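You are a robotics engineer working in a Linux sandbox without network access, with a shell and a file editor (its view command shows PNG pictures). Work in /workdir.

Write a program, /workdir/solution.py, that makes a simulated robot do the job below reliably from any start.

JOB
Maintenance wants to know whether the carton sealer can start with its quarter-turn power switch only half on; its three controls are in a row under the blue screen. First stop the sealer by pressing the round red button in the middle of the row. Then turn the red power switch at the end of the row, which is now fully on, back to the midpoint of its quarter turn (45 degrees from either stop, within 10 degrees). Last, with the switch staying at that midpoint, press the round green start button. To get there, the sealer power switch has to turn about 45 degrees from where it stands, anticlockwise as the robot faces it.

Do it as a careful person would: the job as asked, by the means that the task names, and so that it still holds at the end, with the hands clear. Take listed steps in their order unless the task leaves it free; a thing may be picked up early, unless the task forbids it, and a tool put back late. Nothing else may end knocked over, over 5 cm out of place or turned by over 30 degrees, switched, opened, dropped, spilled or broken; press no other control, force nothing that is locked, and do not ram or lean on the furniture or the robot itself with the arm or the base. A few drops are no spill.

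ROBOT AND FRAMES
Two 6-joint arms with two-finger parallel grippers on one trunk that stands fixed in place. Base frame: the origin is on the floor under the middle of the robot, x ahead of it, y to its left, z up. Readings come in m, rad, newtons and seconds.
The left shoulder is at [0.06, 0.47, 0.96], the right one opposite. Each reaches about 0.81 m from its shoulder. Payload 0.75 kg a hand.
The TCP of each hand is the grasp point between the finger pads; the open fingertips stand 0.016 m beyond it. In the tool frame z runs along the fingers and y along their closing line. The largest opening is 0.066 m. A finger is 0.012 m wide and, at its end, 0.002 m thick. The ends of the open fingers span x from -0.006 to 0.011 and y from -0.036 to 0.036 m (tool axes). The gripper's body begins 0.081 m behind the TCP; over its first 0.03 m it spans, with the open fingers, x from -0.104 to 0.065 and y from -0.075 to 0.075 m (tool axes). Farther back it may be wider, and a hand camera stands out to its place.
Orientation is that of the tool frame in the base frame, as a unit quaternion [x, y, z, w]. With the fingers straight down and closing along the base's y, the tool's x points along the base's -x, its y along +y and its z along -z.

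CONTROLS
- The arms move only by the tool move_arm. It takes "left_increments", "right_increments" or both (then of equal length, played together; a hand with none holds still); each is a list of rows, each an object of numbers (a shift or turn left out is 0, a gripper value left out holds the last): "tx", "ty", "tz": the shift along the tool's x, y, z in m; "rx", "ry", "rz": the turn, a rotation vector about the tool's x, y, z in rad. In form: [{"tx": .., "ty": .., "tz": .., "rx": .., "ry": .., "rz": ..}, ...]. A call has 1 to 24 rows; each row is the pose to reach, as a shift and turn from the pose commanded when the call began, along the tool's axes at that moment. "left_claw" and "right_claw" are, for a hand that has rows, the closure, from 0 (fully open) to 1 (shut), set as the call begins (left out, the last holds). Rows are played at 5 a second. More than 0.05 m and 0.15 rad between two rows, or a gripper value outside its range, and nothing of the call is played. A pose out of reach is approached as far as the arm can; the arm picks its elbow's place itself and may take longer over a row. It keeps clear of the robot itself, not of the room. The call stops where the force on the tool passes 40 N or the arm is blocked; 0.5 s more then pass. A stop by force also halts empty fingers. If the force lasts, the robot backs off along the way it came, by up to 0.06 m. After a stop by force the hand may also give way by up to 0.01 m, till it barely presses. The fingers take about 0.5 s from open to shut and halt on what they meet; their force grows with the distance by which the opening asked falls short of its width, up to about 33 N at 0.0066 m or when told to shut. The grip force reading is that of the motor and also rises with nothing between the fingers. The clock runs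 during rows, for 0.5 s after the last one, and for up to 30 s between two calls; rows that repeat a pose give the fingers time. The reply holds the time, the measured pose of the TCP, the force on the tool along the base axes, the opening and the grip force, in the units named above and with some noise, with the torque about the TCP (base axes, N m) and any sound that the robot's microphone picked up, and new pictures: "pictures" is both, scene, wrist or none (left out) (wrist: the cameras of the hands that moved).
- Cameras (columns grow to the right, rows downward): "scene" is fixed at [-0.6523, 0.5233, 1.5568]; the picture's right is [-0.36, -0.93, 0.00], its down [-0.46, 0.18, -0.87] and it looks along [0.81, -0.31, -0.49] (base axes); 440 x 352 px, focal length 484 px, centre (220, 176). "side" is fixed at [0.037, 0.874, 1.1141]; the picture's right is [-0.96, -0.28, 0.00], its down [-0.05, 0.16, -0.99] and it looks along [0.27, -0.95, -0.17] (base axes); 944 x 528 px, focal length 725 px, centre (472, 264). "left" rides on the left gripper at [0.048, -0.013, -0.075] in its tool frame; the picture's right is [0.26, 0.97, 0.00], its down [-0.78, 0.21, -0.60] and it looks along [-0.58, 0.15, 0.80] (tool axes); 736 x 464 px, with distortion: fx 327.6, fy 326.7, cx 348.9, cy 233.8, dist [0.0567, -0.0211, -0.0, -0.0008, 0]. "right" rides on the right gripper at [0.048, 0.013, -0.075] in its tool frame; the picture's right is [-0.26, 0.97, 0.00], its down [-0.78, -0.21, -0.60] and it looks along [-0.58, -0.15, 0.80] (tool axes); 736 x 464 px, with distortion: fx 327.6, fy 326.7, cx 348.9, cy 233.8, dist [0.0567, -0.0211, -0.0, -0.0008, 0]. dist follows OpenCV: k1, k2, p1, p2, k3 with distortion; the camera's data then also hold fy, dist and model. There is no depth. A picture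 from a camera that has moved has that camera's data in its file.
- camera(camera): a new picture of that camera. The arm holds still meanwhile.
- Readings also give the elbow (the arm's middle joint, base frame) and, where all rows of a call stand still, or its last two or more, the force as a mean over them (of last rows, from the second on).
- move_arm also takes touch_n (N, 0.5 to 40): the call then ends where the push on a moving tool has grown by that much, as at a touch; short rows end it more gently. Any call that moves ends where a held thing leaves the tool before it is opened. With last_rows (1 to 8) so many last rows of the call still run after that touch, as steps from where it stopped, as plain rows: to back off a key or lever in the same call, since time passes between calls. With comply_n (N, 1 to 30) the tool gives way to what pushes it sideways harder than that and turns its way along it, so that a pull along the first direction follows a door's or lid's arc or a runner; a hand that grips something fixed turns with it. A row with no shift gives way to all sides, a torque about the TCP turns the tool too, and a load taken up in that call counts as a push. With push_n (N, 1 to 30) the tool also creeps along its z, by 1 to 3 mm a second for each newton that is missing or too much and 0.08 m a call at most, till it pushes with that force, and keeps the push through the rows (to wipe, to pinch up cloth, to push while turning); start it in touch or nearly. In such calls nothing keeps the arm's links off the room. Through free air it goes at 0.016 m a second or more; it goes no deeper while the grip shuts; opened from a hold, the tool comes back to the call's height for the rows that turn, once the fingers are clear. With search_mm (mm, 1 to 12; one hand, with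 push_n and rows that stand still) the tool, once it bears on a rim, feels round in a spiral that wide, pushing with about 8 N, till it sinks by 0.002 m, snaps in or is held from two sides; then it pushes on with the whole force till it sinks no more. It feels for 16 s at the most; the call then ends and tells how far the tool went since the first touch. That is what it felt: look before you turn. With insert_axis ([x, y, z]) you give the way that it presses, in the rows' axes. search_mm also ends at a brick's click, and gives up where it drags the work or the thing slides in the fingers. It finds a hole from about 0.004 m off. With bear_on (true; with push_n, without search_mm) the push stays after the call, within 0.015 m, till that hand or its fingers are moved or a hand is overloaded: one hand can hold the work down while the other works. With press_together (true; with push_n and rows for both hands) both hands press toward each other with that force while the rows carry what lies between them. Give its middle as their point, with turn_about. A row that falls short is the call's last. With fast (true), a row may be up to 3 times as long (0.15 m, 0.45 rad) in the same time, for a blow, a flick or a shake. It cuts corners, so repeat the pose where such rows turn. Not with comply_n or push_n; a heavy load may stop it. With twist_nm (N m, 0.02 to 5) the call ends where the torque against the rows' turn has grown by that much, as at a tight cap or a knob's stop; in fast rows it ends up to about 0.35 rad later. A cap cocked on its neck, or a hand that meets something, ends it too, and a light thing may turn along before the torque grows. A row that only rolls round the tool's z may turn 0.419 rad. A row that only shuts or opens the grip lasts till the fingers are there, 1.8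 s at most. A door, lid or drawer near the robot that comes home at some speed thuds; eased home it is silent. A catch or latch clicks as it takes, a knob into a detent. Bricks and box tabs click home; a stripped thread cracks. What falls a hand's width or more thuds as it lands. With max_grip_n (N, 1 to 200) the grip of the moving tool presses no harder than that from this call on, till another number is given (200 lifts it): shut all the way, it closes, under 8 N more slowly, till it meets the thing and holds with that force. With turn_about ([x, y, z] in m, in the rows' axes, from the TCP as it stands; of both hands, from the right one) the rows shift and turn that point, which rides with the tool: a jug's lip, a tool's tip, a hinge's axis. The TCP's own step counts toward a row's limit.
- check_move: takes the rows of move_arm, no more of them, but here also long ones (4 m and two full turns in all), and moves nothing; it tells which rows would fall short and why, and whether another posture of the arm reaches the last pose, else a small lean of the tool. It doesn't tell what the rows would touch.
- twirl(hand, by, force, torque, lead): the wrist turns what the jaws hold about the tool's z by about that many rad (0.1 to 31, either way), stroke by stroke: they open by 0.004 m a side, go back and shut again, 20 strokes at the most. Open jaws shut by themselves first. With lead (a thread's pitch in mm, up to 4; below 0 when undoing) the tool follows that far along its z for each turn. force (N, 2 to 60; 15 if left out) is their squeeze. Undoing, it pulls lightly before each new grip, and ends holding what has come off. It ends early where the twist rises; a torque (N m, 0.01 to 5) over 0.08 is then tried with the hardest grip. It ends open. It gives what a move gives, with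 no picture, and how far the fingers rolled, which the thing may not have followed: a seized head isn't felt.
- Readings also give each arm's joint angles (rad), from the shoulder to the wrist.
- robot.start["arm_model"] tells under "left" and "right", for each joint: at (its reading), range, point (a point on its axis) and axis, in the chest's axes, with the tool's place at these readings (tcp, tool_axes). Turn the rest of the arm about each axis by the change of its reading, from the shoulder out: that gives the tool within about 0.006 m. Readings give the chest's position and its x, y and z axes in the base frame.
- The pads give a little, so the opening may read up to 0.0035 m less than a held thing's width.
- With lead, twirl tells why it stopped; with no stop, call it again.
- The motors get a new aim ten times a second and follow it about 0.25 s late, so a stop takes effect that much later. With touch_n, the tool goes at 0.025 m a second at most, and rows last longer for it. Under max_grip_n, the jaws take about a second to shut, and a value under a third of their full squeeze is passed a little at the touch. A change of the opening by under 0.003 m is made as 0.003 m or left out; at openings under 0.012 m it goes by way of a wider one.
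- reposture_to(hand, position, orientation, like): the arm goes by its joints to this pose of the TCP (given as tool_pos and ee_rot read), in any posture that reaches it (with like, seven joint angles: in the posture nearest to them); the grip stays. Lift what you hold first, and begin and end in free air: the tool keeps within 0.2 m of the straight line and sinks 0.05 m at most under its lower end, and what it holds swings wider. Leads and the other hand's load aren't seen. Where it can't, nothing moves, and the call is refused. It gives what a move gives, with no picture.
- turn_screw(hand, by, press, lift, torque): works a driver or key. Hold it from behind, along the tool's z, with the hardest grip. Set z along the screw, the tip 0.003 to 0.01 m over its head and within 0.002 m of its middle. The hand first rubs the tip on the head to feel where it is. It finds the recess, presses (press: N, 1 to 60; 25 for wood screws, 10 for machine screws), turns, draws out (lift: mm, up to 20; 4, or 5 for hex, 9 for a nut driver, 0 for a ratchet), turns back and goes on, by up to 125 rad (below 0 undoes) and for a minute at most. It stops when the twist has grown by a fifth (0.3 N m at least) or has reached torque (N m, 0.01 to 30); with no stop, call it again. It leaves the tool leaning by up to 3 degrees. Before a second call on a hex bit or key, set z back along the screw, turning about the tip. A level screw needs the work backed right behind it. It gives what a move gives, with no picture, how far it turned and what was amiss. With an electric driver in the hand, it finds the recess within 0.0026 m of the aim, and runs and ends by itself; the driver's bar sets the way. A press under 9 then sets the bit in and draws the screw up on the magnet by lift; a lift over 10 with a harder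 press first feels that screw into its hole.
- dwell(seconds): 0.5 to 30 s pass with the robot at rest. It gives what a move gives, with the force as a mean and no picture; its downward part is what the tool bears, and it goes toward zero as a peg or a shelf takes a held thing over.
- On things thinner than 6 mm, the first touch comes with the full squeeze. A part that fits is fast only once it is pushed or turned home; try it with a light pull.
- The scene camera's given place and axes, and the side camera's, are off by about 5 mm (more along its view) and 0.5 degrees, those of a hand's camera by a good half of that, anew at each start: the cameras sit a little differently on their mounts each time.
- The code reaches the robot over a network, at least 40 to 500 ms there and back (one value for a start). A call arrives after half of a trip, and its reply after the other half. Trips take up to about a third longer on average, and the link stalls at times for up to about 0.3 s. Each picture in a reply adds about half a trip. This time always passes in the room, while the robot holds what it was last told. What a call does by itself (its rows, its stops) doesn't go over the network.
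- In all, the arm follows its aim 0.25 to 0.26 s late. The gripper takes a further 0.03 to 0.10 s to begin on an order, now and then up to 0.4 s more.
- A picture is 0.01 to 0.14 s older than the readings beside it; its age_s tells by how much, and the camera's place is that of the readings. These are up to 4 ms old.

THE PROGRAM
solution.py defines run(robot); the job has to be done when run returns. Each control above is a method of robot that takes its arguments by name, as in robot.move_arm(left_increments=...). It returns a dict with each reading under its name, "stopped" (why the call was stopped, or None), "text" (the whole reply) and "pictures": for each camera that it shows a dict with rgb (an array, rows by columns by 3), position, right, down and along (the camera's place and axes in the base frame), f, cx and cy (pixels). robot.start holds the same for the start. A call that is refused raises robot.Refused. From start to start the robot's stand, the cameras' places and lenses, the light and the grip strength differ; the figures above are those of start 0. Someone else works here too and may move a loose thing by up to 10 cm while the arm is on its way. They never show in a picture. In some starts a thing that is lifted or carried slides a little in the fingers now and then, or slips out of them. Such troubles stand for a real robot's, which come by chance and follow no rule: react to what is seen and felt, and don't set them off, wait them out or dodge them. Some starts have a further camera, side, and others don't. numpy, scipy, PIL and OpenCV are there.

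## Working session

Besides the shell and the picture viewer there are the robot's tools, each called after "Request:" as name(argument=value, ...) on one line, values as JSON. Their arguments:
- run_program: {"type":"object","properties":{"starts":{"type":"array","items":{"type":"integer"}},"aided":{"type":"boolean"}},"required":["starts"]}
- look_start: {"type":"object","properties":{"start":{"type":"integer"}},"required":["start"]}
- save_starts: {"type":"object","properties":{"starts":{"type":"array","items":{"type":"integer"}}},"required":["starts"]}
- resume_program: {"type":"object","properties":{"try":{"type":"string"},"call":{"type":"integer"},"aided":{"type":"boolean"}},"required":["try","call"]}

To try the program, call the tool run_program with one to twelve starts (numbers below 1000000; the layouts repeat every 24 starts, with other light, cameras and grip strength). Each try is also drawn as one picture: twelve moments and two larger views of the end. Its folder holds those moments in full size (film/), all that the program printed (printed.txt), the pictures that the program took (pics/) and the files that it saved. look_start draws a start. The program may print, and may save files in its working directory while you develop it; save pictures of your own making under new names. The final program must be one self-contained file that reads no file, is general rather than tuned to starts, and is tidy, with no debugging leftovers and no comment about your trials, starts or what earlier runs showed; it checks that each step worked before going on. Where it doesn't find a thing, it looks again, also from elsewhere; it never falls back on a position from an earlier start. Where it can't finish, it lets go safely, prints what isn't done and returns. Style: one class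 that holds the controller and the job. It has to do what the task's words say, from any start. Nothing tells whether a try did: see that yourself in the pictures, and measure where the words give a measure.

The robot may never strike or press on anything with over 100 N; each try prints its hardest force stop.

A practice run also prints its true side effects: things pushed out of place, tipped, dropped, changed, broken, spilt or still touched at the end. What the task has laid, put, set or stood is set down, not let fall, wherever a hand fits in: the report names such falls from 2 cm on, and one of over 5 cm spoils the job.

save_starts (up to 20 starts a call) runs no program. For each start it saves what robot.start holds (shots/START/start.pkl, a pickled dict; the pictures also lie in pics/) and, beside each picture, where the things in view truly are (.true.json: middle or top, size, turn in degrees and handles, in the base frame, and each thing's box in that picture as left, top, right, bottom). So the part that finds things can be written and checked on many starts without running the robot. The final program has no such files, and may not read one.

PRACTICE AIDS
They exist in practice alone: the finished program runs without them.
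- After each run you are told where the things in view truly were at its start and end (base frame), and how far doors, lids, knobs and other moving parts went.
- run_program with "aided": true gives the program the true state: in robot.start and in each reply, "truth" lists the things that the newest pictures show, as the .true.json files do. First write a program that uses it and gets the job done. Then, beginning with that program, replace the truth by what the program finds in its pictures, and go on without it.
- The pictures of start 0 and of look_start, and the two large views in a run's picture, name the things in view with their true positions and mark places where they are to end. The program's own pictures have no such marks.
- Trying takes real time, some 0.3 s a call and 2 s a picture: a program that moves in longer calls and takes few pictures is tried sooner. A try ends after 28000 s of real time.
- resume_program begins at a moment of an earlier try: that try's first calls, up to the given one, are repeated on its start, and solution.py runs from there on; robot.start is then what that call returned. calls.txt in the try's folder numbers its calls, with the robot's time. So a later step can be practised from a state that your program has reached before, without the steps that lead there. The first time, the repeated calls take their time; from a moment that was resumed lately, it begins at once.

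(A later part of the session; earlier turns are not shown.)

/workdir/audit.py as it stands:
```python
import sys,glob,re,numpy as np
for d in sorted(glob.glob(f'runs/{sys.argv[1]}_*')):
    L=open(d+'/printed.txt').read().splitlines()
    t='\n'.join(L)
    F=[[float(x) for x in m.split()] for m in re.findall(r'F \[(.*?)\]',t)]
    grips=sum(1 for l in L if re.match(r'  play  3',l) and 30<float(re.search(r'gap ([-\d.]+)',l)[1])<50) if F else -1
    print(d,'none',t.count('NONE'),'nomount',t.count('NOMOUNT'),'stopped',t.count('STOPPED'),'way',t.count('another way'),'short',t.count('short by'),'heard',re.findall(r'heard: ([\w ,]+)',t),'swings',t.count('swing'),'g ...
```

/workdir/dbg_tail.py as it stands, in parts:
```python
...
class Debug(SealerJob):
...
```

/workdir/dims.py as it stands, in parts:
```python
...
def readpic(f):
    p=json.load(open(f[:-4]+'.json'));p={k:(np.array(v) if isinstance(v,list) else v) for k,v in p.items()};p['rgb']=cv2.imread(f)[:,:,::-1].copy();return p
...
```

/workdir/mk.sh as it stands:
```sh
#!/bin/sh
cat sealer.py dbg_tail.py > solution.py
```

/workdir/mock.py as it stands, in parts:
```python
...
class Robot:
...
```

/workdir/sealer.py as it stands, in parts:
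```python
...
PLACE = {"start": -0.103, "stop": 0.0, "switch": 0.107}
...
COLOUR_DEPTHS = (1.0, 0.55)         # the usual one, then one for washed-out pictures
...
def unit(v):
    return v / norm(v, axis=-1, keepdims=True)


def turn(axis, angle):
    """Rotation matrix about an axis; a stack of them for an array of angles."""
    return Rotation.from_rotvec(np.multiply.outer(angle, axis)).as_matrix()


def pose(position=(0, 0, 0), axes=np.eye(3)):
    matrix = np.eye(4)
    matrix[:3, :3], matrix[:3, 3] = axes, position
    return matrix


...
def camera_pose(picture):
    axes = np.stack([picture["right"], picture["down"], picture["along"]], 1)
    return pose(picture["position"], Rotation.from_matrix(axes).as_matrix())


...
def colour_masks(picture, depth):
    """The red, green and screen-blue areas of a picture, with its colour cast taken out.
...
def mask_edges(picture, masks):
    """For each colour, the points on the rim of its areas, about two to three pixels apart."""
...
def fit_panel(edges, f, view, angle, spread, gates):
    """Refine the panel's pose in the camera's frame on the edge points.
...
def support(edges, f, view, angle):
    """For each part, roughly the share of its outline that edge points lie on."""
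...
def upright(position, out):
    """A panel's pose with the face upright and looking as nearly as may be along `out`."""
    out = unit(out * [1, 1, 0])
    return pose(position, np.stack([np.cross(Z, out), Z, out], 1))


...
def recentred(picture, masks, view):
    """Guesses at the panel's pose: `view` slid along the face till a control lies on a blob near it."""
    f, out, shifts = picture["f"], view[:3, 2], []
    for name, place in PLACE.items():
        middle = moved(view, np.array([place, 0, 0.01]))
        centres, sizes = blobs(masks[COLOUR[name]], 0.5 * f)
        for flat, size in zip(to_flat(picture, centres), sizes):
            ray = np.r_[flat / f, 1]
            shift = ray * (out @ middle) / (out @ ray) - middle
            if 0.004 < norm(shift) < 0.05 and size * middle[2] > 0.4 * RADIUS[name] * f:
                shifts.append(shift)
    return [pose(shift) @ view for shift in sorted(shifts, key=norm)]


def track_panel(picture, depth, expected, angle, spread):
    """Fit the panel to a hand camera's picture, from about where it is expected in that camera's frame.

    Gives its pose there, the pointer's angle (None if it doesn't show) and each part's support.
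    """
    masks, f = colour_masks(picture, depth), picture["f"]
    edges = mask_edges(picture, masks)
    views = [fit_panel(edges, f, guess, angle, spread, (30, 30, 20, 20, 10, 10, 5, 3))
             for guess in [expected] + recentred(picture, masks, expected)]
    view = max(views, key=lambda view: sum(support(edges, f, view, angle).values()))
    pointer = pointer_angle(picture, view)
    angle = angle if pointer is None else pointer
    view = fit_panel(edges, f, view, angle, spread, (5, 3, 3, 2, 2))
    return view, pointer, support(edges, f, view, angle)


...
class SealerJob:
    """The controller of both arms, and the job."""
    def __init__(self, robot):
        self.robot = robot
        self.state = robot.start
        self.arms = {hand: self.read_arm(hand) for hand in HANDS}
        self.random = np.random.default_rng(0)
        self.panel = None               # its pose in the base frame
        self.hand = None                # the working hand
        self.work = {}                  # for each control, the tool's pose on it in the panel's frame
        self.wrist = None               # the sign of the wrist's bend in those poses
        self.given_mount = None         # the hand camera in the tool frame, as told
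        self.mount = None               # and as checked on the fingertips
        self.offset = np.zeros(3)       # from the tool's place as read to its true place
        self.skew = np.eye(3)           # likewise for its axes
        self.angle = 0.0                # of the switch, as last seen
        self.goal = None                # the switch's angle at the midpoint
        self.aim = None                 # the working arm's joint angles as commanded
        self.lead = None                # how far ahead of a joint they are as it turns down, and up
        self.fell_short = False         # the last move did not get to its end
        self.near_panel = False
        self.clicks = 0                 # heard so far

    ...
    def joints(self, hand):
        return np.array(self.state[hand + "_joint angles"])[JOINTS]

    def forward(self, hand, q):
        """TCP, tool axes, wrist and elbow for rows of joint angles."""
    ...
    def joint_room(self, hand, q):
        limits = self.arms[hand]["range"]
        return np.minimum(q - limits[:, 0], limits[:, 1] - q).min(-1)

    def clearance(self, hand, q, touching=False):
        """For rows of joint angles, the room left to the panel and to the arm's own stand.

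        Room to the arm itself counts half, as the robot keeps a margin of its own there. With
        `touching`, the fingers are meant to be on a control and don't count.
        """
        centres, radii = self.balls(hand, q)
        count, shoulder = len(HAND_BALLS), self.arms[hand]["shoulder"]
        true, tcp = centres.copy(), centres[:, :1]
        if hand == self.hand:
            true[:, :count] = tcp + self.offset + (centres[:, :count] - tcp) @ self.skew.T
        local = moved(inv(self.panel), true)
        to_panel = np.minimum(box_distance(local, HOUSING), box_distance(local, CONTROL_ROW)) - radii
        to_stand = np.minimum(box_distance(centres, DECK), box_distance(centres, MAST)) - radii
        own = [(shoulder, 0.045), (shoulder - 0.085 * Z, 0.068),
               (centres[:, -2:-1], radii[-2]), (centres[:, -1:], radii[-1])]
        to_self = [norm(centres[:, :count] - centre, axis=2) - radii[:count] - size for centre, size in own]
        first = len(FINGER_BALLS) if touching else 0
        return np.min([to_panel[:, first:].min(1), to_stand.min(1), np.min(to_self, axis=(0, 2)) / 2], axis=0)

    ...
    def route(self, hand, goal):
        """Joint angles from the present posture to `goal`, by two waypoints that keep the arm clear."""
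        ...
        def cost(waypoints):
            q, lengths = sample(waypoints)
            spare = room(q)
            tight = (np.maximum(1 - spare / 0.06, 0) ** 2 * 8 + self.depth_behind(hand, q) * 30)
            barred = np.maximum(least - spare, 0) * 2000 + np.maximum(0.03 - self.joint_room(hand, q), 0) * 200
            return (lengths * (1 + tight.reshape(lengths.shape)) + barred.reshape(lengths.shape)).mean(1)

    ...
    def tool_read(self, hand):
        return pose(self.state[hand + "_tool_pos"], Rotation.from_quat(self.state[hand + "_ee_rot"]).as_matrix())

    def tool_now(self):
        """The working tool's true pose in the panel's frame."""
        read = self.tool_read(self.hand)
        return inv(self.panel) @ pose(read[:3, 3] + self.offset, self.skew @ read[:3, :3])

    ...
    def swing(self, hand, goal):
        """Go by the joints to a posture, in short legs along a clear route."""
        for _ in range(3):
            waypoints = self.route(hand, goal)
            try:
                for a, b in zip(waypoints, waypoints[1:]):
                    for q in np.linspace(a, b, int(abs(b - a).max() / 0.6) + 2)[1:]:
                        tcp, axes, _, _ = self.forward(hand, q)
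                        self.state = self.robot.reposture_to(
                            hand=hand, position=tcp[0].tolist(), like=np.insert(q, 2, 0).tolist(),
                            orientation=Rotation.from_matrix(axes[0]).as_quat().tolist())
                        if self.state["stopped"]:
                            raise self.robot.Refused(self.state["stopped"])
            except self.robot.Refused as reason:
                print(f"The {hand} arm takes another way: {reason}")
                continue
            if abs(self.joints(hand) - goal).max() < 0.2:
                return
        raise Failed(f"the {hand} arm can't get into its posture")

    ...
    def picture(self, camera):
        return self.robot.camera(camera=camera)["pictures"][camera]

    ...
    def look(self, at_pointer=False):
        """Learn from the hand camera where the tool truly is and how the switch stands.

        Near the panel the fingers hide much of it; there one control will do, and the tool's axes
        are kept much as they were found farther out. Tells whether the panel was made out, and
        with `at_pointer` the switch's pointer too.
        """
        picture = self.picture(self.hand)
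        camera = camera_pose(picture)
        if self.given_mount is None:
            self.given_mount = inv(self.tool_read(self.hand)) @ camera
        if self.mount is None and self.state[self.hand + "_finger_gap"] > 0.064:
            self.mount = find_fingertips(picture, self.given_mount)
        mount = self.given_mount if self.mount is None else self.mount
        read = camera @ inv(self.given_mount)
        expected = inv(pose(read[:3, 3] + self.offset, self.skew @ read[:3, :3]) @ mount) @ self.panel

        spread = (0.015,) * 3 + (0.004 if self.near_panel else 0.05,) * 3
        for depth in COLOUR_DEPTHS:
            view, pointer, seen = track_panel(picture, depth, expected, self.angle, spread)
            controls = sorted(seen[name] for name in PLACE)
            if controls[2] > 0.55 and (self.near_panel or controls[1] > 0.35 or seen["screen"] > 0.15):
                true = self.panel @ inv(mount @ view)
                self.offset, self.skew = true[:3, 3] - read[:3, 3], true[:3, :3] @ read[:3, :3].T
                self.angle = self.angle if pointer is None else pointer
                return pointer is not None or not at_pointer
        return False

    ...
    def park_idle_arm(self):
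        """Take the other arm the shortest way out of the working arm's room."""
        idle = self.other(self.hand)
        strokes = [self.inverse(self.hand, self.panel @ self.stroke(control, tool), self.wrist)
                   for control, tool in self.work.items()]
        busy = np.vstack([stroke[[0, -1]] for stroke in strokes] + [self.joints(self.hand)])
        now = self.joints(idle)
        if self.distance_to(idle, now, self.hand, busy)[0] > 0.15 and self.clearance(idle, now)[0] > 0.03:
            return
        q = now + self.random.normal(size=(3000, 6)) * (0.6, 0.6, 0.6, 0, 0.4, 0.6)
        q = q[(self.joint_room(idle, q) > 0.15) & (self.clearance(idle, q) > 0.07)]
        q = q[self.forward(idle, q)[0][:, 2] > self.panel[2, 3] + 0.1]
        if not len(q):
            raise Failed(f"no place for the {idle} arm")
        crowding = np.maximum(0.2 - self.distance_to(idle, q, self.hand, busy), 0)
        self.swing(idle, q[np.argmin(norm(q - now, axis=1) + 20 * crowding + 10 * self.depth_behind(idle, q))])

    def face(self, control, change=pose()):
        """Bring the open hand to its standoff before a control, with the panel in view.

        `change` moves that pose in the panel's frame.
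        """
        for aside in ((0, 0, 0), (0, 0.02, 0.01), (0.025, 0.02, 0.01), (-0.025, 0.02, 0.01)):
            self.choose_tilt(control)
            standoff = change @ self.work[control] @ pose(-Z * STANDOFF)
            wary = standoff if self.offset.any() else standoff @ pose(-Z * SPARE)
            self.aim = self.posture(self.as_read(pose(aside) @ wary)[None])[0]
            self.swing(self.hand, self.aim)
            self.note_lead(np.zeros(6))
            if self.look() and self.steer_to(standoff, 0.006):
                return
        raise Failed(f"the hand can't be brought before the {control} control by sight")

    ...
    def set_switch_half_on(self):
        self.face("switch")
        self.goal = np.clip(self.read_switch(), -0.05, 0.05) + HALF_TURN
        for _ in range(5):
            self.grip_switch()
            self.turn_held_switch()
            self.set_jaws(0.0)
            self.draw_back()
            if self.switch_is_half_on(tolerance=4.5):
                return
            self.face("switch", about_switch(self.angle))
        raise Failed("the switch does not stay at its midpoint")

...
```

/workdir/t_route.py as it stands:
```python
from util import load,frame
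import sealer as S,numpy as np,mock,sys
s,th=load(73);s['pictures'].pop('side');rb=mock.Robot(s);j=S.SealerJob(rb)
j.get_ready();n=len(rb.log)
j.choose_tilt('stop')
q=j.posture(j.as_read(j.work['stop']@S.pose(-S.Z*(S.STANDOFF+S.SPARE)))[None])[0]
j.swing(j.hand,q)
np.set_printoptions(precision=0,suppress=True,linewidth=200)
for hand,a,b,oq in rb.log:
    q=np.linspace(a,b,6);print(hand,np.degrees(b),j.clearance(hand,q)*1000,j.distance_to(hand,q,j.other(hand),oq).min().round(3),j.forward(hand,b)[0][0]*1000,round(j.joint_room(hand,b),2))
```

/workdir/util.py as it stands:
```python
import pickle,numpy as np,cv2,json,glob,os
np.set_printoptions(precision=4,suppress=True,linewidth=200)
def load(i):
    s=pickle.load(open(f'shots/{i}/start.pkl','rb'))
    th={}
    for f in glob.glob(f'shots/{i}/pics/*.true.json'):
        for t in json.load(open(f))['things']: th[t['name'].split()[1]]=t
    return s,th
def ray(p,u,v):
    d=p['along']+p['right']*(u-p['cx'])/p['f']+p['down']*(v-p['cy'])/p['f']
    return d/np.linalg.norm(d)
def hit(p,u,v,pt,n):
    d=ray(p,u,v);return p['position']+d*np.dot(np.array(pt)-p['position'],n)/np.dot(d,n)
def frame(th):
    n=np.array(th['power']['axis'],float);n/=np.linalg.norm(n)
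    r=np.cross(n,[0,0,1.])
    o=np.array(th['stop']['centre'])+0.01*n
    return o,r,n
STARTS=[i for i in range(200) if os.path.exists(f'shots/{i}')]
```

Request:
run_program(starts=[73])

```text
start 73: the program ran to its end; ended at 116 s after 92 calls; force stops 0; side effects: none; picture: runs/015_start73/film.png
truly, at the start (base frame, m): sealer stop button middle [0.309, 0.315, 0.885], slid to -0.0 (shut 0.0, open 0.004); sealer power switch middle [0.305, 0.208, 0.885], turned to 90.0 degrees (shut 0.0, open 90.0); sealer start button middle [0.309, 0.418, 0.885], slid to -0.0 (shut 0.0, open 0.004)
truly, at the end (base frame, m): sealer stop button middle [0.309, 0.315, 0.885], slid to -0.0 (shut 0.0, open 0.004); sealer power switch middle [0.305, 0.208, 0.885], turned to 45.2 degrees (shut 0.0, open 90.0); sealer start button middle [0.309, 0.418, 0.885], slid to -0.0 (shut 0.0, open 0.004)
truly, parts that move: sealer stop button slides from 0 (shut) to 4 (open) mm: -0 at the start, -0 to 4 on the way, -0 at the end; sealer power switch turns from 0 (shut) to 90 (open) degrees: 90 at the start, 45.2 to 90 on the way, 45.2 at the end; sealer start button slides from 0 (shut) to 4 (open) mm: -0 at the start, -0 to 4 on the way, -0 at the end
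 [-0. -0.  0.] -> tip [-102.7   -0.1   13.1] p26.0 y24.4 r0.8 F [-3.9  6.6 25.3] gap 0.0  
 move_to [-100.9    2.1   17.2] lead [-0.1 -1.2 -0.6 -0.3 -0.5  0.1] [ 0.   0.   0.4  0.2 -0.   0.2]
  play  4 [-3.1  0.9 -8.6] [-0.1 -0.5 -1.4] -> tip [-101.9    1.4   17.9] p26.1 y24.8 r0.9 F [ -2.  -15.1  -0.2] gap 0.0  
 move_to [-98.3   5.1  22.9] lead [-0.1 -1.2 -0.6 -0.3 -0.5  0.1] [ 0.   0.   0.4  0.2 -0.   0.2]
  play  5 [ 0.2  0.1 -7.1] [-0.   0.1  0. ] -> tip [-98.9   5.9  22.8] p26.2 y24.8 r1.3 F [ -2.7 -12.9  -0.7] gap 0.0  
 move_to [-95.3   8.6  29.5] lead [-0.1 -0.8 -0.6 -0.3 -0.5  0.1] [ 0.3  0.   0.4 -0.3 -0.   0.2]
  play  5 [ 1.  -0.5 -8.1] [ 0.4 -0.1  0.7] -> tip [-94.8   8.3  28.9] p26.0 y24.3 r0.7 F [ -2.6 -11.8  -2.5] gap 0.0  
 move_to [-82.3  24.   58.1] lead [-0.1 -1.1 -0.6 -0.3 -0.6  0. ] [ 0.4  0.   0.4 -0.  -0.   0.2]
  play  6 [ -0.3  -1.1 -36.3] [-0.   0.4 -0.3] -> tip [-81.4  25.2  58.4] p25.7 y24.1 r1.2 F [ -1.6 -12.9  -3.2] gap 0.0  
  play  3 [0. 0. 0.] [0. 0. 0.] -> tip [-81.9  25.   58.5] p25.7 y24.3 r1.5 F [-3.4  1.  -1. ] gap 65.5  
The start button clicked.
swing left [ 89.2   7.5 140.  103.1 -69.4 -35.1]
   leg left [ 81.8 -10.7 161.  116.3 -75.9 -27.7] -> [ 90.8 -11.7 150.9 110.4 -74.  -27.8] [237.7 288.6 953.3]
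   leg left [ 90.3 -10.7 151.6 111.1 -74.  -28. ] -> [ 94.6   1.3 140.1 110.  -68.5 -32.6] [214.4 207.3 927.4]
   leg left [ 94.3   1.1 140.9 110.4 -68.6 -32.5] -> [ 89.2   7.5 140.  103.1 -69.4 -35.1] [246.  210.9 914.9]
   reached [0.3 0.  0.6 0.5 0.2 0.2] t=111.0
   look  ok t=111.0 tip [102.9  15.6  59.9] p24.6 y0.3 r-0.5 off [ 19.2 -10.8  -7.2] skew [ 0.  -0.1  0.7] ang 44.7 0.74 1.00 1.00 0.58 1.00 
 move_to [106.9  19.5  60.6] lead [-0.3 -1.  -0.7 -0.5 -0.2 -0.4] [-0.1  0.   0.4  0.  -0.   0.2]
  play  4 [-6.  -3.9 -4.9] [ 0.1  0.2 -0.8] -> tip [105.3  16.5  60.1] p24.8 y0.5 r-1.1 F [-4.5 -9.3 -1. ] gap 65.5  
   look  ok t=113.0 tip [105.5  16.6  60.3] p24.9 y0.5 r-1.1 off [ 19. -11.  -7.] skew [0.1 0.  0.7] ang 44.6 0.59 1.00 1.00 0.56 1.00 
 move_to [107.   36.3  96.9] lead [-0.3 -1.4 -0.9 -0.5 -0.6 -0.3] [ 0.1  0.   0.4  0.  -0.   0.2]
  play  6 [ -1.9  -1.  -42. ] [ 0.5  0.4 -1. ] -> tip [106.4  36.6  97.2] p25.0 y0.2 r-0.2 F [ -2.  -10.2  -2.3] gap 65.5  
   look  ok t=115.4 tip [106.8  37.3  97.7] p25.3 y-0.1 r-0.1 off [ 18.6 -11.4  -6.3] skew [-0.   0.2  0.4] ang 44.9 1.00 1.00 1.00 0.60 1.00 
The switch stands 44.7 degrees back from fully on.
Done: sealer stopped, power switch half on, START pressed.
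```

```bash
cd /workdir; head -24 runs/015_start73/printed.txt | cut -c1-200; python3 - <<'E'
from util import load
s,_=load(73);print(s['arm_model']['left']['range'])
E
```

```text
swing right [ 73.6  29.6  11.6   0.  117.3  52.1]
   leg right [ 65.7  49.2  25.9   0.  105.6  65.7] -> [ 72.4  42.5  22.    4.  112.5  64.8] [ 207.1   36.9 1070.9]
   leg right [ 72.3  46.   21.2   3.9 113.1  65. ] -> [ 73.5  32.3  14.   -0.  116.2  55.1] [ 198.9   -2.8 1198.7]
   leg right [ 73.2  34.7  14.8   0.3 116.   55.5] -> [ 73.6  29.6  11.6   0.  117.3  52.1] [ 193.   -18.4 1231.2]
   reached [-0.1  1.   3.   0.  -1.2  0.3] t=4.5
panel [334.7 308.  879.1] [-100.    -1.6    0. ] left -1 [(25, 20), (20, 0), (30, 0)]
swing left [ 94.7  -0.5 159.  102.7 -73.5 -22.4]
   leg left [-71.5   1.2  97.3   0.1  81.5 -71.5] -> [-51.3 -29.6  95.5   4.   74.6 -65.4] [ 261.   699.4 1219.3]
   leg left [-51.4 -28.5  96.2   3.6  74.8 -65.4] -> [-31.1 -60.3  93.6   7.8  67.6 -59.3] [ 183.   514.6 1374.1]
The left arm takes another way: it found no way there; nothing moved
   leg left [-51.4 -28.5  96.2   3.6  74.8 -65.4] -> [-30.8 -40.9  95.4  12.3  63.3 -59.1] [ 309.1  573.8 1310.4]
   leg left [-30.9 -40.1  96.   11.9  63.9 -59.3] -> [-10.2 -53.4  94.6  21.1  51.7 -52.8] [ 251.5  446.9 1408.9]
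   leg left [-14.  -52.8  95.2  24.9  53.4 -55.6] -> [ 18.8 -47.  105.5  40.2  26.8 -44.9] [ 292.4  329.5 1399.3]
   leg left [ 18.7 -47.3 105.3  39.2  27.2 -44.6] -> [ 47.7 -40.6 116.4  59.3   2.  -37. ] [ 281.3  218.  1346.1]
   leg left [ 47.4 -40.7 116.1  54.7   2.6 -32.8] -> [ 76.7 -34.2 127.2  78.3 -22.9 -29.2] [ 218.4  132.7 1231.9]
   leg left [ 76.5 -34.2 126.9  78.5 -22.7 -29.7] -> [ 85.7 -17.3 143.1  90.5 -48.2 -25.8] [ 232.6  163.9 1009.9]
   leg left [ 85.4 -17.4 142.7  90.6 -47.7 -26. ] -> [ 94.7  -0.5 159.  102.7 -73.5 -22.4] [234.2 306.4 913. ]
   reached [-0.3 -0.2 -0.4 -0.3  0.8 -0.2] t=19.0
   look  ok t=19.0 tip [14.2 18.1 69.4] p21.2 y0.2 r0.6 off [ 17.7 -11.1  -6.6] skew [0.  0.6 0.6] ang 0.2 0.99 1.00 1.00 0.33 1.00 
 move_to [-0.  18.5 67.9] lead [ 0.2  0.3  0.3  0.2 -0.7  0. ] [ 0.2  0.3  0.3  0.2 -0.7  0. ]
  play  4 [-1.  14.2  1.3] [ 0. -0. -0.] -> tip [-2.8 16.3 68. ] p20.8 y1.0 r-0.9 F [10.9 -9.2  0.9] gap 65.9  
   look  ok t=21.0 tip [-3.3 15.9 68.3] p20.7 y0.9 r-0.9 off [ 17.4 -10.6  -7. ] skew [0.  0.5 0.5] ang -0.1 1.00 1.00 1.00 0.39 1.00 
 move_to [-0.3 -0.2 32.1] lead [-0.  -1.1  0.3 -0.2 -0.7  0. ] [ 0.2  0.3  0.3  0.2 -0.2  0. ]
  play  6 [ 6.1 -1.8 40.4] [-0.4  0.   1.3] -> tip [-4.4 -1.2 32.8] p20.5 y1.2 r-1.8 F [-4.8  5.6  2.7] gap 65.9  
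[[-3.05433, 3.05433], [-1.81514, 1.22173], [0.0, 0.0], [0.03491, 3.10669], [-3.05433, 3.05433], [-1.8326, 2.19911], [-3.05433, 3.05433]]
```

```bash
cd /workdir; python3 - <<'E'
from util import load
import sealer as S,mock,numpy as np
s,_=load(73);j=S.SealerJob(mock.Robot(s))
for q in ([-71.5,1.2,97.3,0.1,81.5,-71.5],[-51.3,-29.6,95.5,4.,74.6,-65.4],[-31.1,-60.3,93.6,7.8,67.6,-59.3],[-30.8,-40.9,95.4,12.3,63.3,-59.1],[-10.2,-53.4,94.6,21.1,51.7,-52.8],[18.8,-47.,105.5,40.2,26.8,-44.9],[94.7,-0.5,159.,102.7,-73.5,-22.4],[81.8,-10.7,161.,116.3,-75.9,-27.7]):
    t,a,w,e=j.forward('left',np.radians(q));print(q,(w[0]-j.arms['left']['shoulder'])*1000,e[0]*1000)
out=[]
for i in range(0,80):
    try: s,_=load(i)
    except Exception: continue
    j=S.SealerJob(mock.Robot(s))
    out.append([np.linalg.norm((j.forward(h,j.joints(h))[2][0]-j.arms[h]['shoulder'])[:2]) for h in S.HANDS])
print(np.sort(out,axis=0)[:5])
E
```

```text
[-71.5, 1.2, 97.3, 0.1, 81.5, -71.5] [115.034 343.836 254.301] [  81.066  532.297 1258.754]
[-51.3, -29.6, 95.5, 4.0, 74.6, -65.4] [110.975 138.538 412.749] [  -0.089  394.665 1250.321]
[-31.1, -60.3, 93.6, 7.8, 67.6, -59.3] [-56.796 -34.248 451.128] [-137.663  350.555 1160.426]
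[-30.8, -40.9, 95.4, 12.3, 63.3, -59.1] [ 79.778  47.57  439.956] [ -69.86   392.382 1225.804]
[-10.2, -53.4, 94.6, 21.1, 51.7, -52.8] [ -7.555  -1.348 452.413] [-141.886  433.55  1186.735]
[18.8, -47.0, 105.5, 40.2, 26.8, -44.9] [ 72.959 -24.825 404.897] [-109.045  527.527 1208.21 ]
[94.7, -0.5, 159.0, 102.7, -73.5, -22.4] [ -13.663 -166.32    21.283] [  55.549  413.186 1260.575]
[81.8, -10.7, 161.0, 116.3, -75.9, -27.7] [  21.615 -149.918   45.151] [  60.61   467.135 1265.903]
[[0.148 0.337]
 [0.169 0.338]
 [0.207 0.338]
 [0.213 0.338]
 [0.214 0.338]]
```

```bash
cd /workdir; python3 - <<'E'
s=open('sealer.py').read()
old='''    def clearance(self, hand, q, touching=False):'''
new='''    def outreach(self, hand, q):
        """How far the wrist lies ahead of the waist's axis. The robot won't take it over that axis."""
        arm = self.arms[hand]
        heading = turn(Z, q[:, 0] * arm["sense"][0]) @ X
        return np.sum((self.forward(hand, q)[2] - arm["shoulder"]) * heading, axis=1)

    def clearance(self, hand, q, touching=False):'''
assert old in s; s=s.replace(old,new)
old='''            barred = np.maximum(least - spare, 0) * 2000 + np.maximum(0.03 - self.joint_room(hand, q), 0) * 200
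'''
new='''            barred = (np.maximum(least - spare, 0) * 2000 + np.maximum(0.03 - self.joint_room(hand, q), 0) * 200
                      + np.maximum(0.08 - self.outreach(hand, q), 0) * 200)
'''
assert old in s; s=s.replace(old,new)
old='''        q = q[(self.joint_room(idle, q) > 0.15) & (self.clearance(idle, q) > 0.07)]
'''
new='''        q = q[(self.joint_room(idle, q) > 0.15) & (self.clearance(idle, q) > 0.07) & (self.outreach(idle, q) > 0.1)]
'''
assert old in s; s=s.replace(old,new)
old='''        for _ in range(3):
            waypoints = self.route(hand, goal)'''
new='''        for _ in range(5):
            waypoints = self.route(hand, goal)'''
assert old in s; s=s.replace(old,new)
open('sealer.py','w').write(s)
E
cat > t_first.py <<'E'
import sys,glob,numpy as np,sealer as S,time
from dims import readpic
from util import load,frame
from numpy.linalg import inv,norm
from scipy.spatial.transform import Rotation
from multiprocessing import Pool
class Rb:
    class Refused(Exception):pass
def one(d):
    i=int(d.split('start')[1]);s,th=load(i);o,r,n=frame(th);rb=Rb();rb.start=s
    f=sorted(glob.glob(f'runs/{d}/pics/*_left.png'))[1];p=readpic(f);rb.camera=lambda camera:{'pictures':{'left':p}}
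    gm=inv(S.SealerJob(rb).tool_read('left'))@S.camera_pose(s['pictures']['left']);T=S.camera_pose(p)@inv(gm)
    def look(P):
        j=S.SealerJob(rb);j.hand='left';j.panel=P;j.state=dict(s);j.state['left_tool_pos']=T[:3,3];j.state['left_ee_rot']=Rotation.from_matrix(T[:3,:3]).as_quat()
        t=time.process_time();ok=j.look();return ok,j.tool_now(),time.process_time()-t
    P=S.upright(o,-n);ok,ref,_=look(P);rng=np.random.default_rng(i);out=[]
    for k in range(10):
        e=S.unit(rng.normal(size=3))*float(sys.argv[1])
        ok,t,dt=look(S.pose(e)@P@S.pose(axes=S.turn(S.Y,np.radians(rng.normal()*2.5))))
        out.append((ok,norm((t-ref)[:3,3])*1000,dt))
    return out
if __name__=='__main__':
    ds=[d[5:] for d in sorted(glob.glob('runs/01[34]_*'))]
    with Pool(2) as P: R=np.array(P.map(one,ds))
    ok=R[...,0]>0;e=R[...,1]
    print('none',(~ok).sum(),'good',(ok&(e<4)).sum(),'4-10',(ok&(e>=4)&(e<10)).sum(),'bad',np.sort(e[ok&(e>=10)]).round(),'time',R[...,2].mean().round(2))
E
python3 t_first.py 0.025; python3 t_first.py 0.04; python3 t_route.py
```

```text
none 1 good 172 4-10 7 bad [] time 0.3
none 13 good 146 4-10 8 bad [ 11.  12.  12.  13.  15.  16.  16.  20.  20.  22.  27. 102. 105.] time 0.3
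right [ 72.  43.  22.   4. 112.  65.] [25. 38. 53. 54. 53. 57.] 0.37 [ 207.   37. 1071.] 0.24
right [ 73.  32.  14.  -0. 116.  55.] [ 57.  67.  85. 109. 126. 126.] 0.37 [ 199.   -3. 1199.] 0.17
right [ 74.  30.  12.   0. 117.  52.] [126. 126. 126. 127. 127. 127.] 0.418 [ 193.  -18. 1231.] 0.15
left [-65. -12. 103.   1.  53. -69.] [101. 106. 112. 118. 119. 118.] 0.381 [ 237.  846. 1102.] 1.28
left [-59. -25. 108.   2.  24. -67.] [118. 118. 117. 116. 115. 114.] 0.336 [ 278.  825. 1236.] 1.22
left [-53. -38. 113.   3.  -5. -65.] [114. 113. 112. 111. 110. 109.] 0.315 [ 265.  741. 1377.] 1.13
left [-46. -51. 119.   5. -34. -63.] [109. 108. 107. 106. 105. 104.] 0.315 [ 186.  615. 1475.] 0.92
left [-12. -47. 121.  16. -44. -52.] [104. 103. 103. 102. 102. 101.] 0.323 [ 261.  554. 1456.] 0.99
left [ 22. -42. 124.  28. -55. -40.] [101. 101. 100. 100. 100.  99.] 0.344 [ 306.  455. 1425.] 0.88
left [ 56. -38. 126.  40. -65. -29.] [99. 99. 98. 98. 97. 96.] 0.235 [ 295.  331. 1382.] 0.7
left [ 90. -33. 128.  52. -75. -17.] [96. 91. 90. 93. 95. 95.] 0.154 [ 212.  221. 1328.] 0.53
left [ 92. -17. 144.  77. -74. -20.] [95. 90. 64. 61. 59. 59.] 0.122 [ 236.  183. 1085.] 0.54
left [ 95.  -0. 159. 103. -73. -22.] [59. 60. 62. 60. 46. 32.] 0.161 [234. 306. 913.] 0.33
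```

```bash
cd /workdir; python3 - <<'E'
s=open('sealer.py').read()
old=s[s.index('def track_panel('):s.index('    view = max(views, key=lambda view: sum(support')]
new='''def track_panel(picture, depth, expected, angle, spread):
    """Fit the panel to a hand camera's picture, from the poses expected of it in that camera's frame.

    Gives its pose there, the pointer's angle (None if it doesn't show) and each part's support.
    """
    masks, f = colour_masks(picture, depth), picture["f"]
    edges = mask_edges(picture, masks)
    views = [fit_panel(edges, f, guess, angle, spread, (30, 30, 20, 20, 10, 10, 5, 3))
             for view in expected for guess in [view] + recentred(picture, masks, view)]
'''
s=s.replace(old,new)
s=s.replace("if 0.004 < norm(shift) < 0.05 and","if 0.004 < norm(shift) < 0.06 and")
old=s[s.index('        expected = inv(pose(read[:3, 3] + self.offset'):s.index('                true = self.panel @ inv(mount @ view)')]
new='''        likely = inv(pose(read[:3, 3] + self.offset, self.skew @ read[:3, :3]) @ mount) @ self.panel
        expected = [likely] if self.sighted else [likely @ pose(out * Z) for out in (0, -0.025, 0.025)]

        spread = (0.015,) * 3 + (0.004 if self.near_panel else 0.05,) * 3
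        for depth in COLOUR_DEPTHS:
            view, pointer, seen = track_panel(picture, depth, expected, self.angle, spread)
            _, second, best = sorted(seen[name] for name in PLACE)
            if best > 0.55 and (second > 0.35 or self.near_panel or (self.sighted and seen["screen"] > 0.15)):
                self.sighted = True
'''
s=s.replace(old,new)
old='''wary = standoff if self.offset.any() else'''
new='''wary = standoff if self.sighted else'''
assert old in s; s=s.replace(old,new)
old='''        self.offset = np.zeros(3)  '''
new='''        self.sighted = False            # that camera has made the panel out
        self.offset = np.zeros(3)  '''
assert old in s; s=s.replace(old,new)
open('sealer.py','w').write(s)
E
python3 t_first.py 0.025; python3 t_first.py 0.04;python3 t_first.py 0.055
```

```text
none 0 good 178 4-10 2 bad [] time 0.65
none 0 good 173 4-10 6 bad [19.] time 0.61
none 12 good 162 4-10 4 bad [10. 15.] time 0.58
```

```bash
cd /workdir; cat > dbg_log.py <<'E'


def run(robot):
    import contextlib
    with open("log.txt", "w") as log, contextlib.redirect_stdout(log):
        Debug(robot).run()
    print(open("log.txt").read().splitlines()[-1])
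E
sed -i "s#L=open(d+'/printed.txt')#L=open((glob.glob(d+'/**/log.txt',recursive=True)+[d+'/printed.txt'])[0])#" audit.py
cat sealer.py dbg_tail.py dbg_log.py > solution.py; python3 -c "import solution"; python3 mock.py 7 13 16 20 9 14 17 21
```

```text
  7 [-1 -2  2] left -1 [(20, 25), (20, 0), (25, 0)] [15, 21, 22] start cl [4, 98] legs 0 16 min 5.0 464.0 behind 0.0 0.5s 3.8s
 13 [-4 -2  3] left -1 [(20, 25), (20, 0), (25, 0)] [15, 21, 22] start cl [-2, 21] legs 3 16 min -2.0 46.0 behind 91.0 0.5s 4.8s
 16 [ 3 -2 -2] left -1 [(20, 0), (20, 0), (20, 0)] [47, 47, 45] start cl [111, 9] legs 1 15 min 10.0 181.0 behind 41.0 0.5s 4.8s
 20 [-2  5  4] left -1 [(20, 0), (20, 0), (20, 0)] [47, 47, 45] start cl [112, 4] legs 3 15 min 5.0 89.0 behind 38.0 0.5s 4.9s
  9 [-3 -1  2] left -1 [(20, 10), (20, 0), (20, 0)] [36, 38, 29] start cl [-3, 36] legs 3 16 min -3.0 87.0 behind 41.0 0.5s 4.9s
 14 [ 1 -3 -2] left -1 [(20, 0), (20, 0), (20, 0)] [47, 47, 45] start cl [2, -2] legs 3 16 min -3.0 67.0 behind 0.0 0.5s 4.9s
 17 [-1 -4  2] left -1 [(20, 25), (20, 0), (25, 0)] [15, 21, 22] start cl [-10, 42] legs 3 15 min -11.0 92.0 behind 93.0 0.5s 4.8s
 21 [0 4 1] left -1 [(20, 0), (20, 0), (20, 0)] [47, 47, 45] start cl [110, 61] legs 0 15 min 34.0 407.0 behind 0.0 0.5s 3.7s
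```

Request:
run_program(starts=[7,13,16,20,9,14,17,21,28,39,55,62])

```text
start 7: the program ran to its end; ended at 101 s after 83 calls; force stops 0; side effects: none; picture: runs/016_start7/film.png
truly, at the start (base frame, m): sealer stop button middle [0.309, 0.315, 0.885], slid to -0.0 (shut 0.0, open 0.004); sealer power switch middle [0.305, 0.208, 0.885], turned to 90.0 degrees (shut 0.0, open 90.0); sealer start button middle [0.309, 0.418, 0.885], slid to -0.0 (shut 0.0, open 0.004)
truly, at the end (base frame, m): sealer stop button middle [0.309, 0.315, 0.885], slid to -0.0 (shut 0.0, open 0.004); sealer power switch middle [0.305, 0.208, 0.885], turned to 45.1 degrees (shut 0.0, open 90.0); sealer start button middle [0.309, 0.418, 0.885], slid to -0.0 (shut 0.0, open 0.004)
truly, parts that move: sealer stop button slides from 0 (shut) to 4 (open) mm: -0 at the start, -0 to 4 on the way, -0 at the end; sealer power switch turns from 0 (shut) to 90 (open) degrees: 90 at the start, 45.1 to 90 on the way, 45.1 at the end; sealer start button slides from 0 (shut) to 4 (open) mm: -0 at the start, -0 to 4 on the way, -0 at the end
Done: sealer stopped, power switch half on, START pressed.

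start 13: the program ran to its end; ended at 109 s after 87 calls; force stops 0; side effects: none; picture: runs/016_start13/film.png
truly, at the start (base frame, m): sealer stop button middle [0.309, 0.315, 0.885], slid to -0.0 (shut 0.0, open 0.004); sealer power switch middle [0.305, 0.208, 0.885], turned to 90.0 degrees (shut 0.0, open 90.0); sealer start button middle [0.309, 0.418, 0.885], slid to -0.0 (shut 0.0, open 0.004)
truly, at the end (base frame, m): sealer stop button middle [0.309, 0.315, 0.885], slid to -0.0 (shut 0.0, open 0.004); sealer power switch middle [0.305, 0.208, 0.885], turned to 44.6 degrees (shut 0.0, open 90.0); sealer start button middle [0.309, 0.418, 0.885], slid to -0.0 (shut 0.0, open 0.004)
truly, parts that move: sealer stop button slides from 0 (shut) to 4 (open) mm: -0 at the start, -0 to 4 on the way, -0 at the end; sealer power switch turns from 0 (shut) to 90 (open) degrees: 90 at the start, 44.6 to 90 on the way, 44.6 at the end; sealer start button slides from 0 (shut) to 4 (open) mm: -0 at the start, -0 to 4 on the way, -0 at the end
Done: sealer stopped, power switch half on, START pressed.

start 16: the program ran to its end; ended at 116 s after 89 calls; force stops 0; side effects: none; picture: runs/016_start16/film.png
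truly, at the start (base frame, m): sealer stop button middle [0.477, -0.031, 0.885], slid to -0.0 (shut 0.0, open 0.004); sealer power switch middle [0.398, -0.104, 0.885], turned to 90.0 degrees (shut 0.0, open 90.0); sealer start button middle [0.549, 0.041, 0.885], slid to -0.0 (shut 0.0, open 0.004)
truly, at the end (base frame, m): sealer stop button middle [0.477, -0.031, 0.885], slid to -0.0 (shut 0.0, open 0.004); sealer power switch middle [0.398, -0.104, 0.885], turned to 43.5 degrees (shut 0.0, open 90.0); sealer start button middle [0.549, 0.041, 0.885], slid to -0.0 (shut 0.0, open 0.004)
truly, parts that move: sealer stop button slides from 0 (shut) to 4 (open) mm: -0 at the start, -0 to 4 on the way, -0 at the end; sealer power switch turns from 0 (shut) to 90 (open) degrees: 90 at the start, 43.5 to 90 on the way, 43.5 at the end; sealer start button slides from 0 (shut) to 4 (open) mm: -0 at the start, -0 to 4 on the way, -0 at the end
Done: sealer stopped, power switch half on, START pressed.

start 20: the program ran to its end; ended at 102 s after 88 calls; force stops 0; side effects: none; picture: runs/016_start20/film.png
truly, at the start (base frame, m): sealer stop button middle [0.477, -0.031, 0.885], slid to -0.0 (shut 0.0, open 0.004); sealer power switch middle [0.398, -0.104, 0.885], turned to 90.0 degrees (shut 0.0, open 90.0); sealer start button middle [0.549, 0.041, 0.885], slid to -0.0 (shut 0.0, open 0.004)
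truly, at the end (base frame, m): sealer stop button middle [0.477, -0.031, 0.885], slid to -0.0 (shut 0.0, open 0.004); sealer power switch middle [0.398, -0.104, 0.885], turned to 45.0 degrees (shut 0.0, open 90.0); sealer start button middle [0.549, 0.041, 0.885], slid to -0.0 (shut 0.0, open 0.004)
truly, parts that move: sealer stop button slides from 0 (shut) to 4 (open) mm: -0 at the start, -0 to 4 on the way, -0 at the end; sealer power switch turns from 0 (shut) to 90 (open) degrees: 90 at the start, 45 to 90 on the way, 45 at the end; sealer start button slides from 0 (shut) to 4 (open) mm: -0 at the start, -0 to 4 on the way, -0 at the end
Done: sealer stopped, power switch half on, START pressed.

start 9: the program ran to its end; ended at 125 s after 89 calls; force stops 0; side effects: none; picture: runs/016_start9/film.png
truly, at the start (base frame, m): sealer stop button middle [0.359, 0.265, 0.885], slid to -0.0 (shut 0.0, open 0.004); sealer power switch middle [0.355, 0.158, 0.885], turned to 90.0 degrees (shut 0.0, open 90.0); sealer start button middle [0.359, 0.368, 0.885], slid to -0.0 (shut 0.0, open 0.004)
truly, at the end (base frame, m): sealer stop button middle [0.359, 0.265, 0.885], slid to -0.0 (shut 0.0, open 0.004); sealer power switch middle [0.355, 0.158, 0.885], turned to 45.6 degrees (shut 0.0, open 90.0); sealer start button middle [0.359, 0.368, 0.885], slid to -0.0 (shut 0.0, open 0.004)
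truly, parts that move: sealer stop button slides from 0 (shut) to 4 (open) mm: -0 at the start, -0 to 4 on the way, -0 at the end; sealer power switch turns from 0 (shut) to 90 (open) degrees: 90 at the start, 45.6 to 90 on the way, 45.6 at the end; sealer start button slides from 0 (shut) to 4 (open) mm: -0 at the start, -0 to 4 on the way, -0 at the end
Done: sealer stopped, power switch half on, START pressed.

start 14: the program ran to its end; ended at 110 s after 97 calls; force stops 0; side effects: none; picture: runs/016_start14/film.png
truly, at the start (base frame, m): sealer stop button middle [0.409, 0.065, 0.885], slid to -0.0 (shut 0.0, open 0.004); sealer power switch middle [0.405, -0.042, 0.885], turned to 90.0 degrees (shut 0.0, open 90.0); sealer start button middle [0.409, 0.168, 0.885], slid to -0.0 (shut 0.0, open 0.004)
truly, at the end (base frame, m): sealer stop button middle [0.409, 0.065, 0.885], slid to -0.0 (shut 0.0, open 0.004); sealer power switch middle [0.405, -0.042, 0.885], turned to 45.9 degrees (shut 0.0, open 90.0); sealer start button middle [0.409, 0.168, 0.885], slid to -0.0 (shut 0.0, open 0.004)
truly, parts that move: sealer stop button slides from 0 (shut) to 4 (open) mm: -0 at the start, -0 to 4 on the way, -0 at the end; sealer power switch turns from 0 (shut) to 90 (open) degrees: 90 at the start, 45.8 to 90 on the way, 45.9 at the end; sealer start button slides from 0 (shut) to 4 (open) mm: -0 at the start, -0 to 4 on the way, -0 at the end
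Done: sealer stopped, power switch half on, START pressed.

start 17: the program ran to its end; ended at 103 s after 87 calls; force stops 0; side effects: none; picture: runs/016_start17/film.png
truly, at the start (base frame, m): sealer stop button middle [0.309, 0.315, 0.885], slid to -0.0 (shut 0.0, open 0.004); sealer power switch middle [0.305, 0.208, 0.885], turned to 90.0 degrees (shut 0.0, open 90.0); sealer start button middle [0.309, 0.418, 0.885], slid to -0.0 (shut 0.0, open 0.004)
truly, at the end (base frame, m): sealer stop button middle [0.309, 0.315, 0.885], slid to -0.0 (shut 0.0, open 0.004); sealer power switch middle [0.305, 0.208, 0.885], turned to 44.7 degrees (shut 0.0, open 90.0); sealer start button middle [0.309, 0.418, 0.885], slid to -0.0 (shut 0.0, open 0.004)
truly, parts that move: sealer stop button slides from 0 (shut) to 4 (open) mm: -0 at the start, -0 to 4 on the way, -0 at the end; sealer power switch turns from 0 (shut) to 90 (open) degrees: 90 at the start, 44.7 to 90 on the way, 44.7 at the end; sealer start button slides from 0 (shut) to 4 (open) mm: -0 at the start, -0 to 4 on the way, -0 at the end
Done: sealer stopped, power switch half on, START pressed.

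start 21: the program ran to its end; ended at 127 s after 87 calls; force stops 0; side effects: none; picture: runs/016_start21/film.png
truly, at the start (base frame, m): sealer stop button middle [0.477, -0.031, 0.885], slid to -0.0 (shut 0.0, open 0.004); sealer power switch middle [0.398, -0.104, 0.885], turned to 90.0 degrees (shut 0.0, open 90.0); sealer start button middle [0.549, 0.042, 0.885], slid to -0.0 (shut 0.0, open 0.004)
truly, at the end (base frame, m): sealer stop button middle [0.477, -0.031, 0.885], slid to -0.0 (shut 0.0, open 0.004); sealer power switch middle [0.398, -0.104, 0.885], turned to 44.3 degrees (shut 0.0, open 90.0); sealer start button middle [0.549, 0.042, 0.885], slid to -0.0 (shut 0.0, open 0.004)
truly, parts that move: sealer stop button slides from 0 (shut) to 4 (open) mm: -0 at the start, -0 to 4 on the way, -0 at the end; sealer power switch turns from 0 (shut) to 90 (open) degrees: 90 at the start, 44.3 to 90 on the way, 44.3 at the end; sealer start button slides from 0 (shut) to 4 (open) mm: -0 at the start, -0 to 4 on the way, -0 at the end
Done: sealer stopped, power switch half on, START pressed.

start 28: the program ran to its end; ended at 117 s after 90 calls; force stops 0; side effects: none; picture: runs/016_start28/film.png
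truly, at the start (base frame, m): sealer stop button middle [0.309, 0.315, 0.885], slid to -0.0 (shut 0.0, open 0.004); sealer power switch middle [0.305, 0.208, 0.885], turned to 90.0 degrees (shut 0.0, open 90.0); sealer start button middle [0.309, 0.418, 0.885], slid to -0.0 (shut 0.0, open 0.004)
truly, at the end (base frame, m): sealer stop button middle [0.309, 0.315, 0.885], slid to -0.0 (shut 0.0, open 0.004); sealer power switch middle [0.305, 0.208, 0.885], turned to 45.9 degrees (shut 0.0, open 90.0); sealer start button middle [0.309, 0.418, 0.885], slid to -0.0 (shut 0.0, open 0.004)
truly, parts that move: sealer stop button slides from 0 (shut) to 4 (open) mm: -0 at the start, -0 to 4 on the way, -0 at the end; sealer power switch turns from 0 (shut) to 90 (open) degrees: 90 at the start, 45.9 to 90 on the way, 45.9 at the end; sealer start button slides from 0 (shut) to 4 (open) mm: -0 at the start, -0 to 4 on the way, -0 at the end
Done: sealer stopped, power switch half on, START pressed.

start 39: the program ran to its end; ended at 122 s after 112 calls; force stops 0; side effects: none; picture: runs/016_start39/film.png
truly, at the start (base frame, m): sealer stop button middle [0.309, 0.315, 0.885], slid to -0.0 (shut 0.0, open 0.004); sealer power switch middle [0.305, 0.208, 0.885], turned to 90.0 degrees (shut 0.0, open 90.0); sealer start button middle [0.309, 0.418, 0.885], slid to -0.0 (shut 0.0, open 0.004)
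truly, at the end (base frame, m): sealer stop button middle [0.309, 0.315, 0.885], slid to -0.0 (shut 0.0, open 0.004); sealer power switch middle [0.305, 0.208, 0.885], turned to 45.0 degrees (shut 0.0, open 90.0); sealer start button middle [0.309, 0.418, 0.885], slid to -0.0 (shut 0.0, open 0.004)
truly, parts that move: sealer stop button slides from 0 (shut) to 4 (open) mm: -0 at the start, -0 to 4 on the way, -0 at the end; sealer power switch turns from 0 (shut) to 90 (open) degrees: 90 at the start, 45 to 90 on the way, 45 at the end; sealer start button slides from 0 (shut) to 4 (open) mm: -0 at the start, -0 to 4 on the way, -0 at the end
Done: sealer stopped, power switch half on, START pressed.

start 55: the program ran to its end; ended at 107 s after 89 calls; force stops 0; side effects: none; picture: runs/016_start55/film.png
truly, at the start (base frame, m): sealer stop button middle [0.309, 0.315, 0.885], slid to -0.0 (shut 0.0, open 0.004); sealer power switch middle [0.305, 0.208, 0.885], turned to 90.0 degrees (shut 0.0, open 90.0); sealer start button middle [0.309, 0.418, 0.885], slid to -0.0 (shut 0.0, open 0.004)
truly, at the end (base frame, m): sealer stop button middle [0.309, 0.315, 0.885], slid to -0.0 (shut 0.0, open 0.004); sealer power switch middle [0.305, 0.208, 0.885], turned to 45.1 degrees (shut 0.0, open 90.0); sealer start button middle [0.309, 0.418, 0.885], slid to -0.0 (shut 0.0, open 0.004)
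truly, parts that move: sealer stop button slides from 0 (shut) to 4 (open) mm: -0 at the start, -0 to 4 on the way, -0 at the end; sealer power switch turns from 0 (shut) to 90 (open) degrees: 90 at the start, 45.1 to 90 on the way, 45.1 at the end; sealer start button slides from 0 (shut) to 4 (open) mm: -0 at the start, -0 to 4 on the way, -0 at the end
Done: sealer stopped, power switch half on, START pressed.

start 62: the program ran to its end; ended at 113 s after 97 calls; force stops 0; side effects: none; picture: runs/016_start62/film.png
truly, at the start (base frame, m): sealer stop button middle [0.409, 0.065, 0.885], slid to -0.0 (shut 0.0, open 0.004); sealer power switch middle [0.405, -0.042, 0.885], turned to 90.0 degrees (shut 0.0, open 90.0); sealer start button middle [0.409, 0.168, 0.885], slid to -0.0 (shut 0.0, open 0.004)
truly, at the end (base frame, m): sealer stop button middle [0.409, 0.065, 0.885], slid to -0.0 (shut 0.0, open 0.004); sealer power switch middle [0.405, -0.042, 0.885], turned to 45.8 degrees (shut 0.0, open 90.0); sealer start button middle [0.409, 0.168, 0.885], slid to -0.0 (shut 0.0, open 0.004)
truly, parts that move: sealer stop button slides from 0 (shut) to 4 (open) mm: -0 at the start, -0 to 4 on the way, -0 at the end; sealer power switch turns from 0 (shut) to 90 (open) degrees: 90 at the start, 45.8 to 90 on the way, 45.8 at the end; sealer start button slides from 0 (shut) to 4 (open) mm: -0 at the start, -0 to 4 on the way, -0 at the end
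Done: sealer stopped, power switch half on, START pressed.
```

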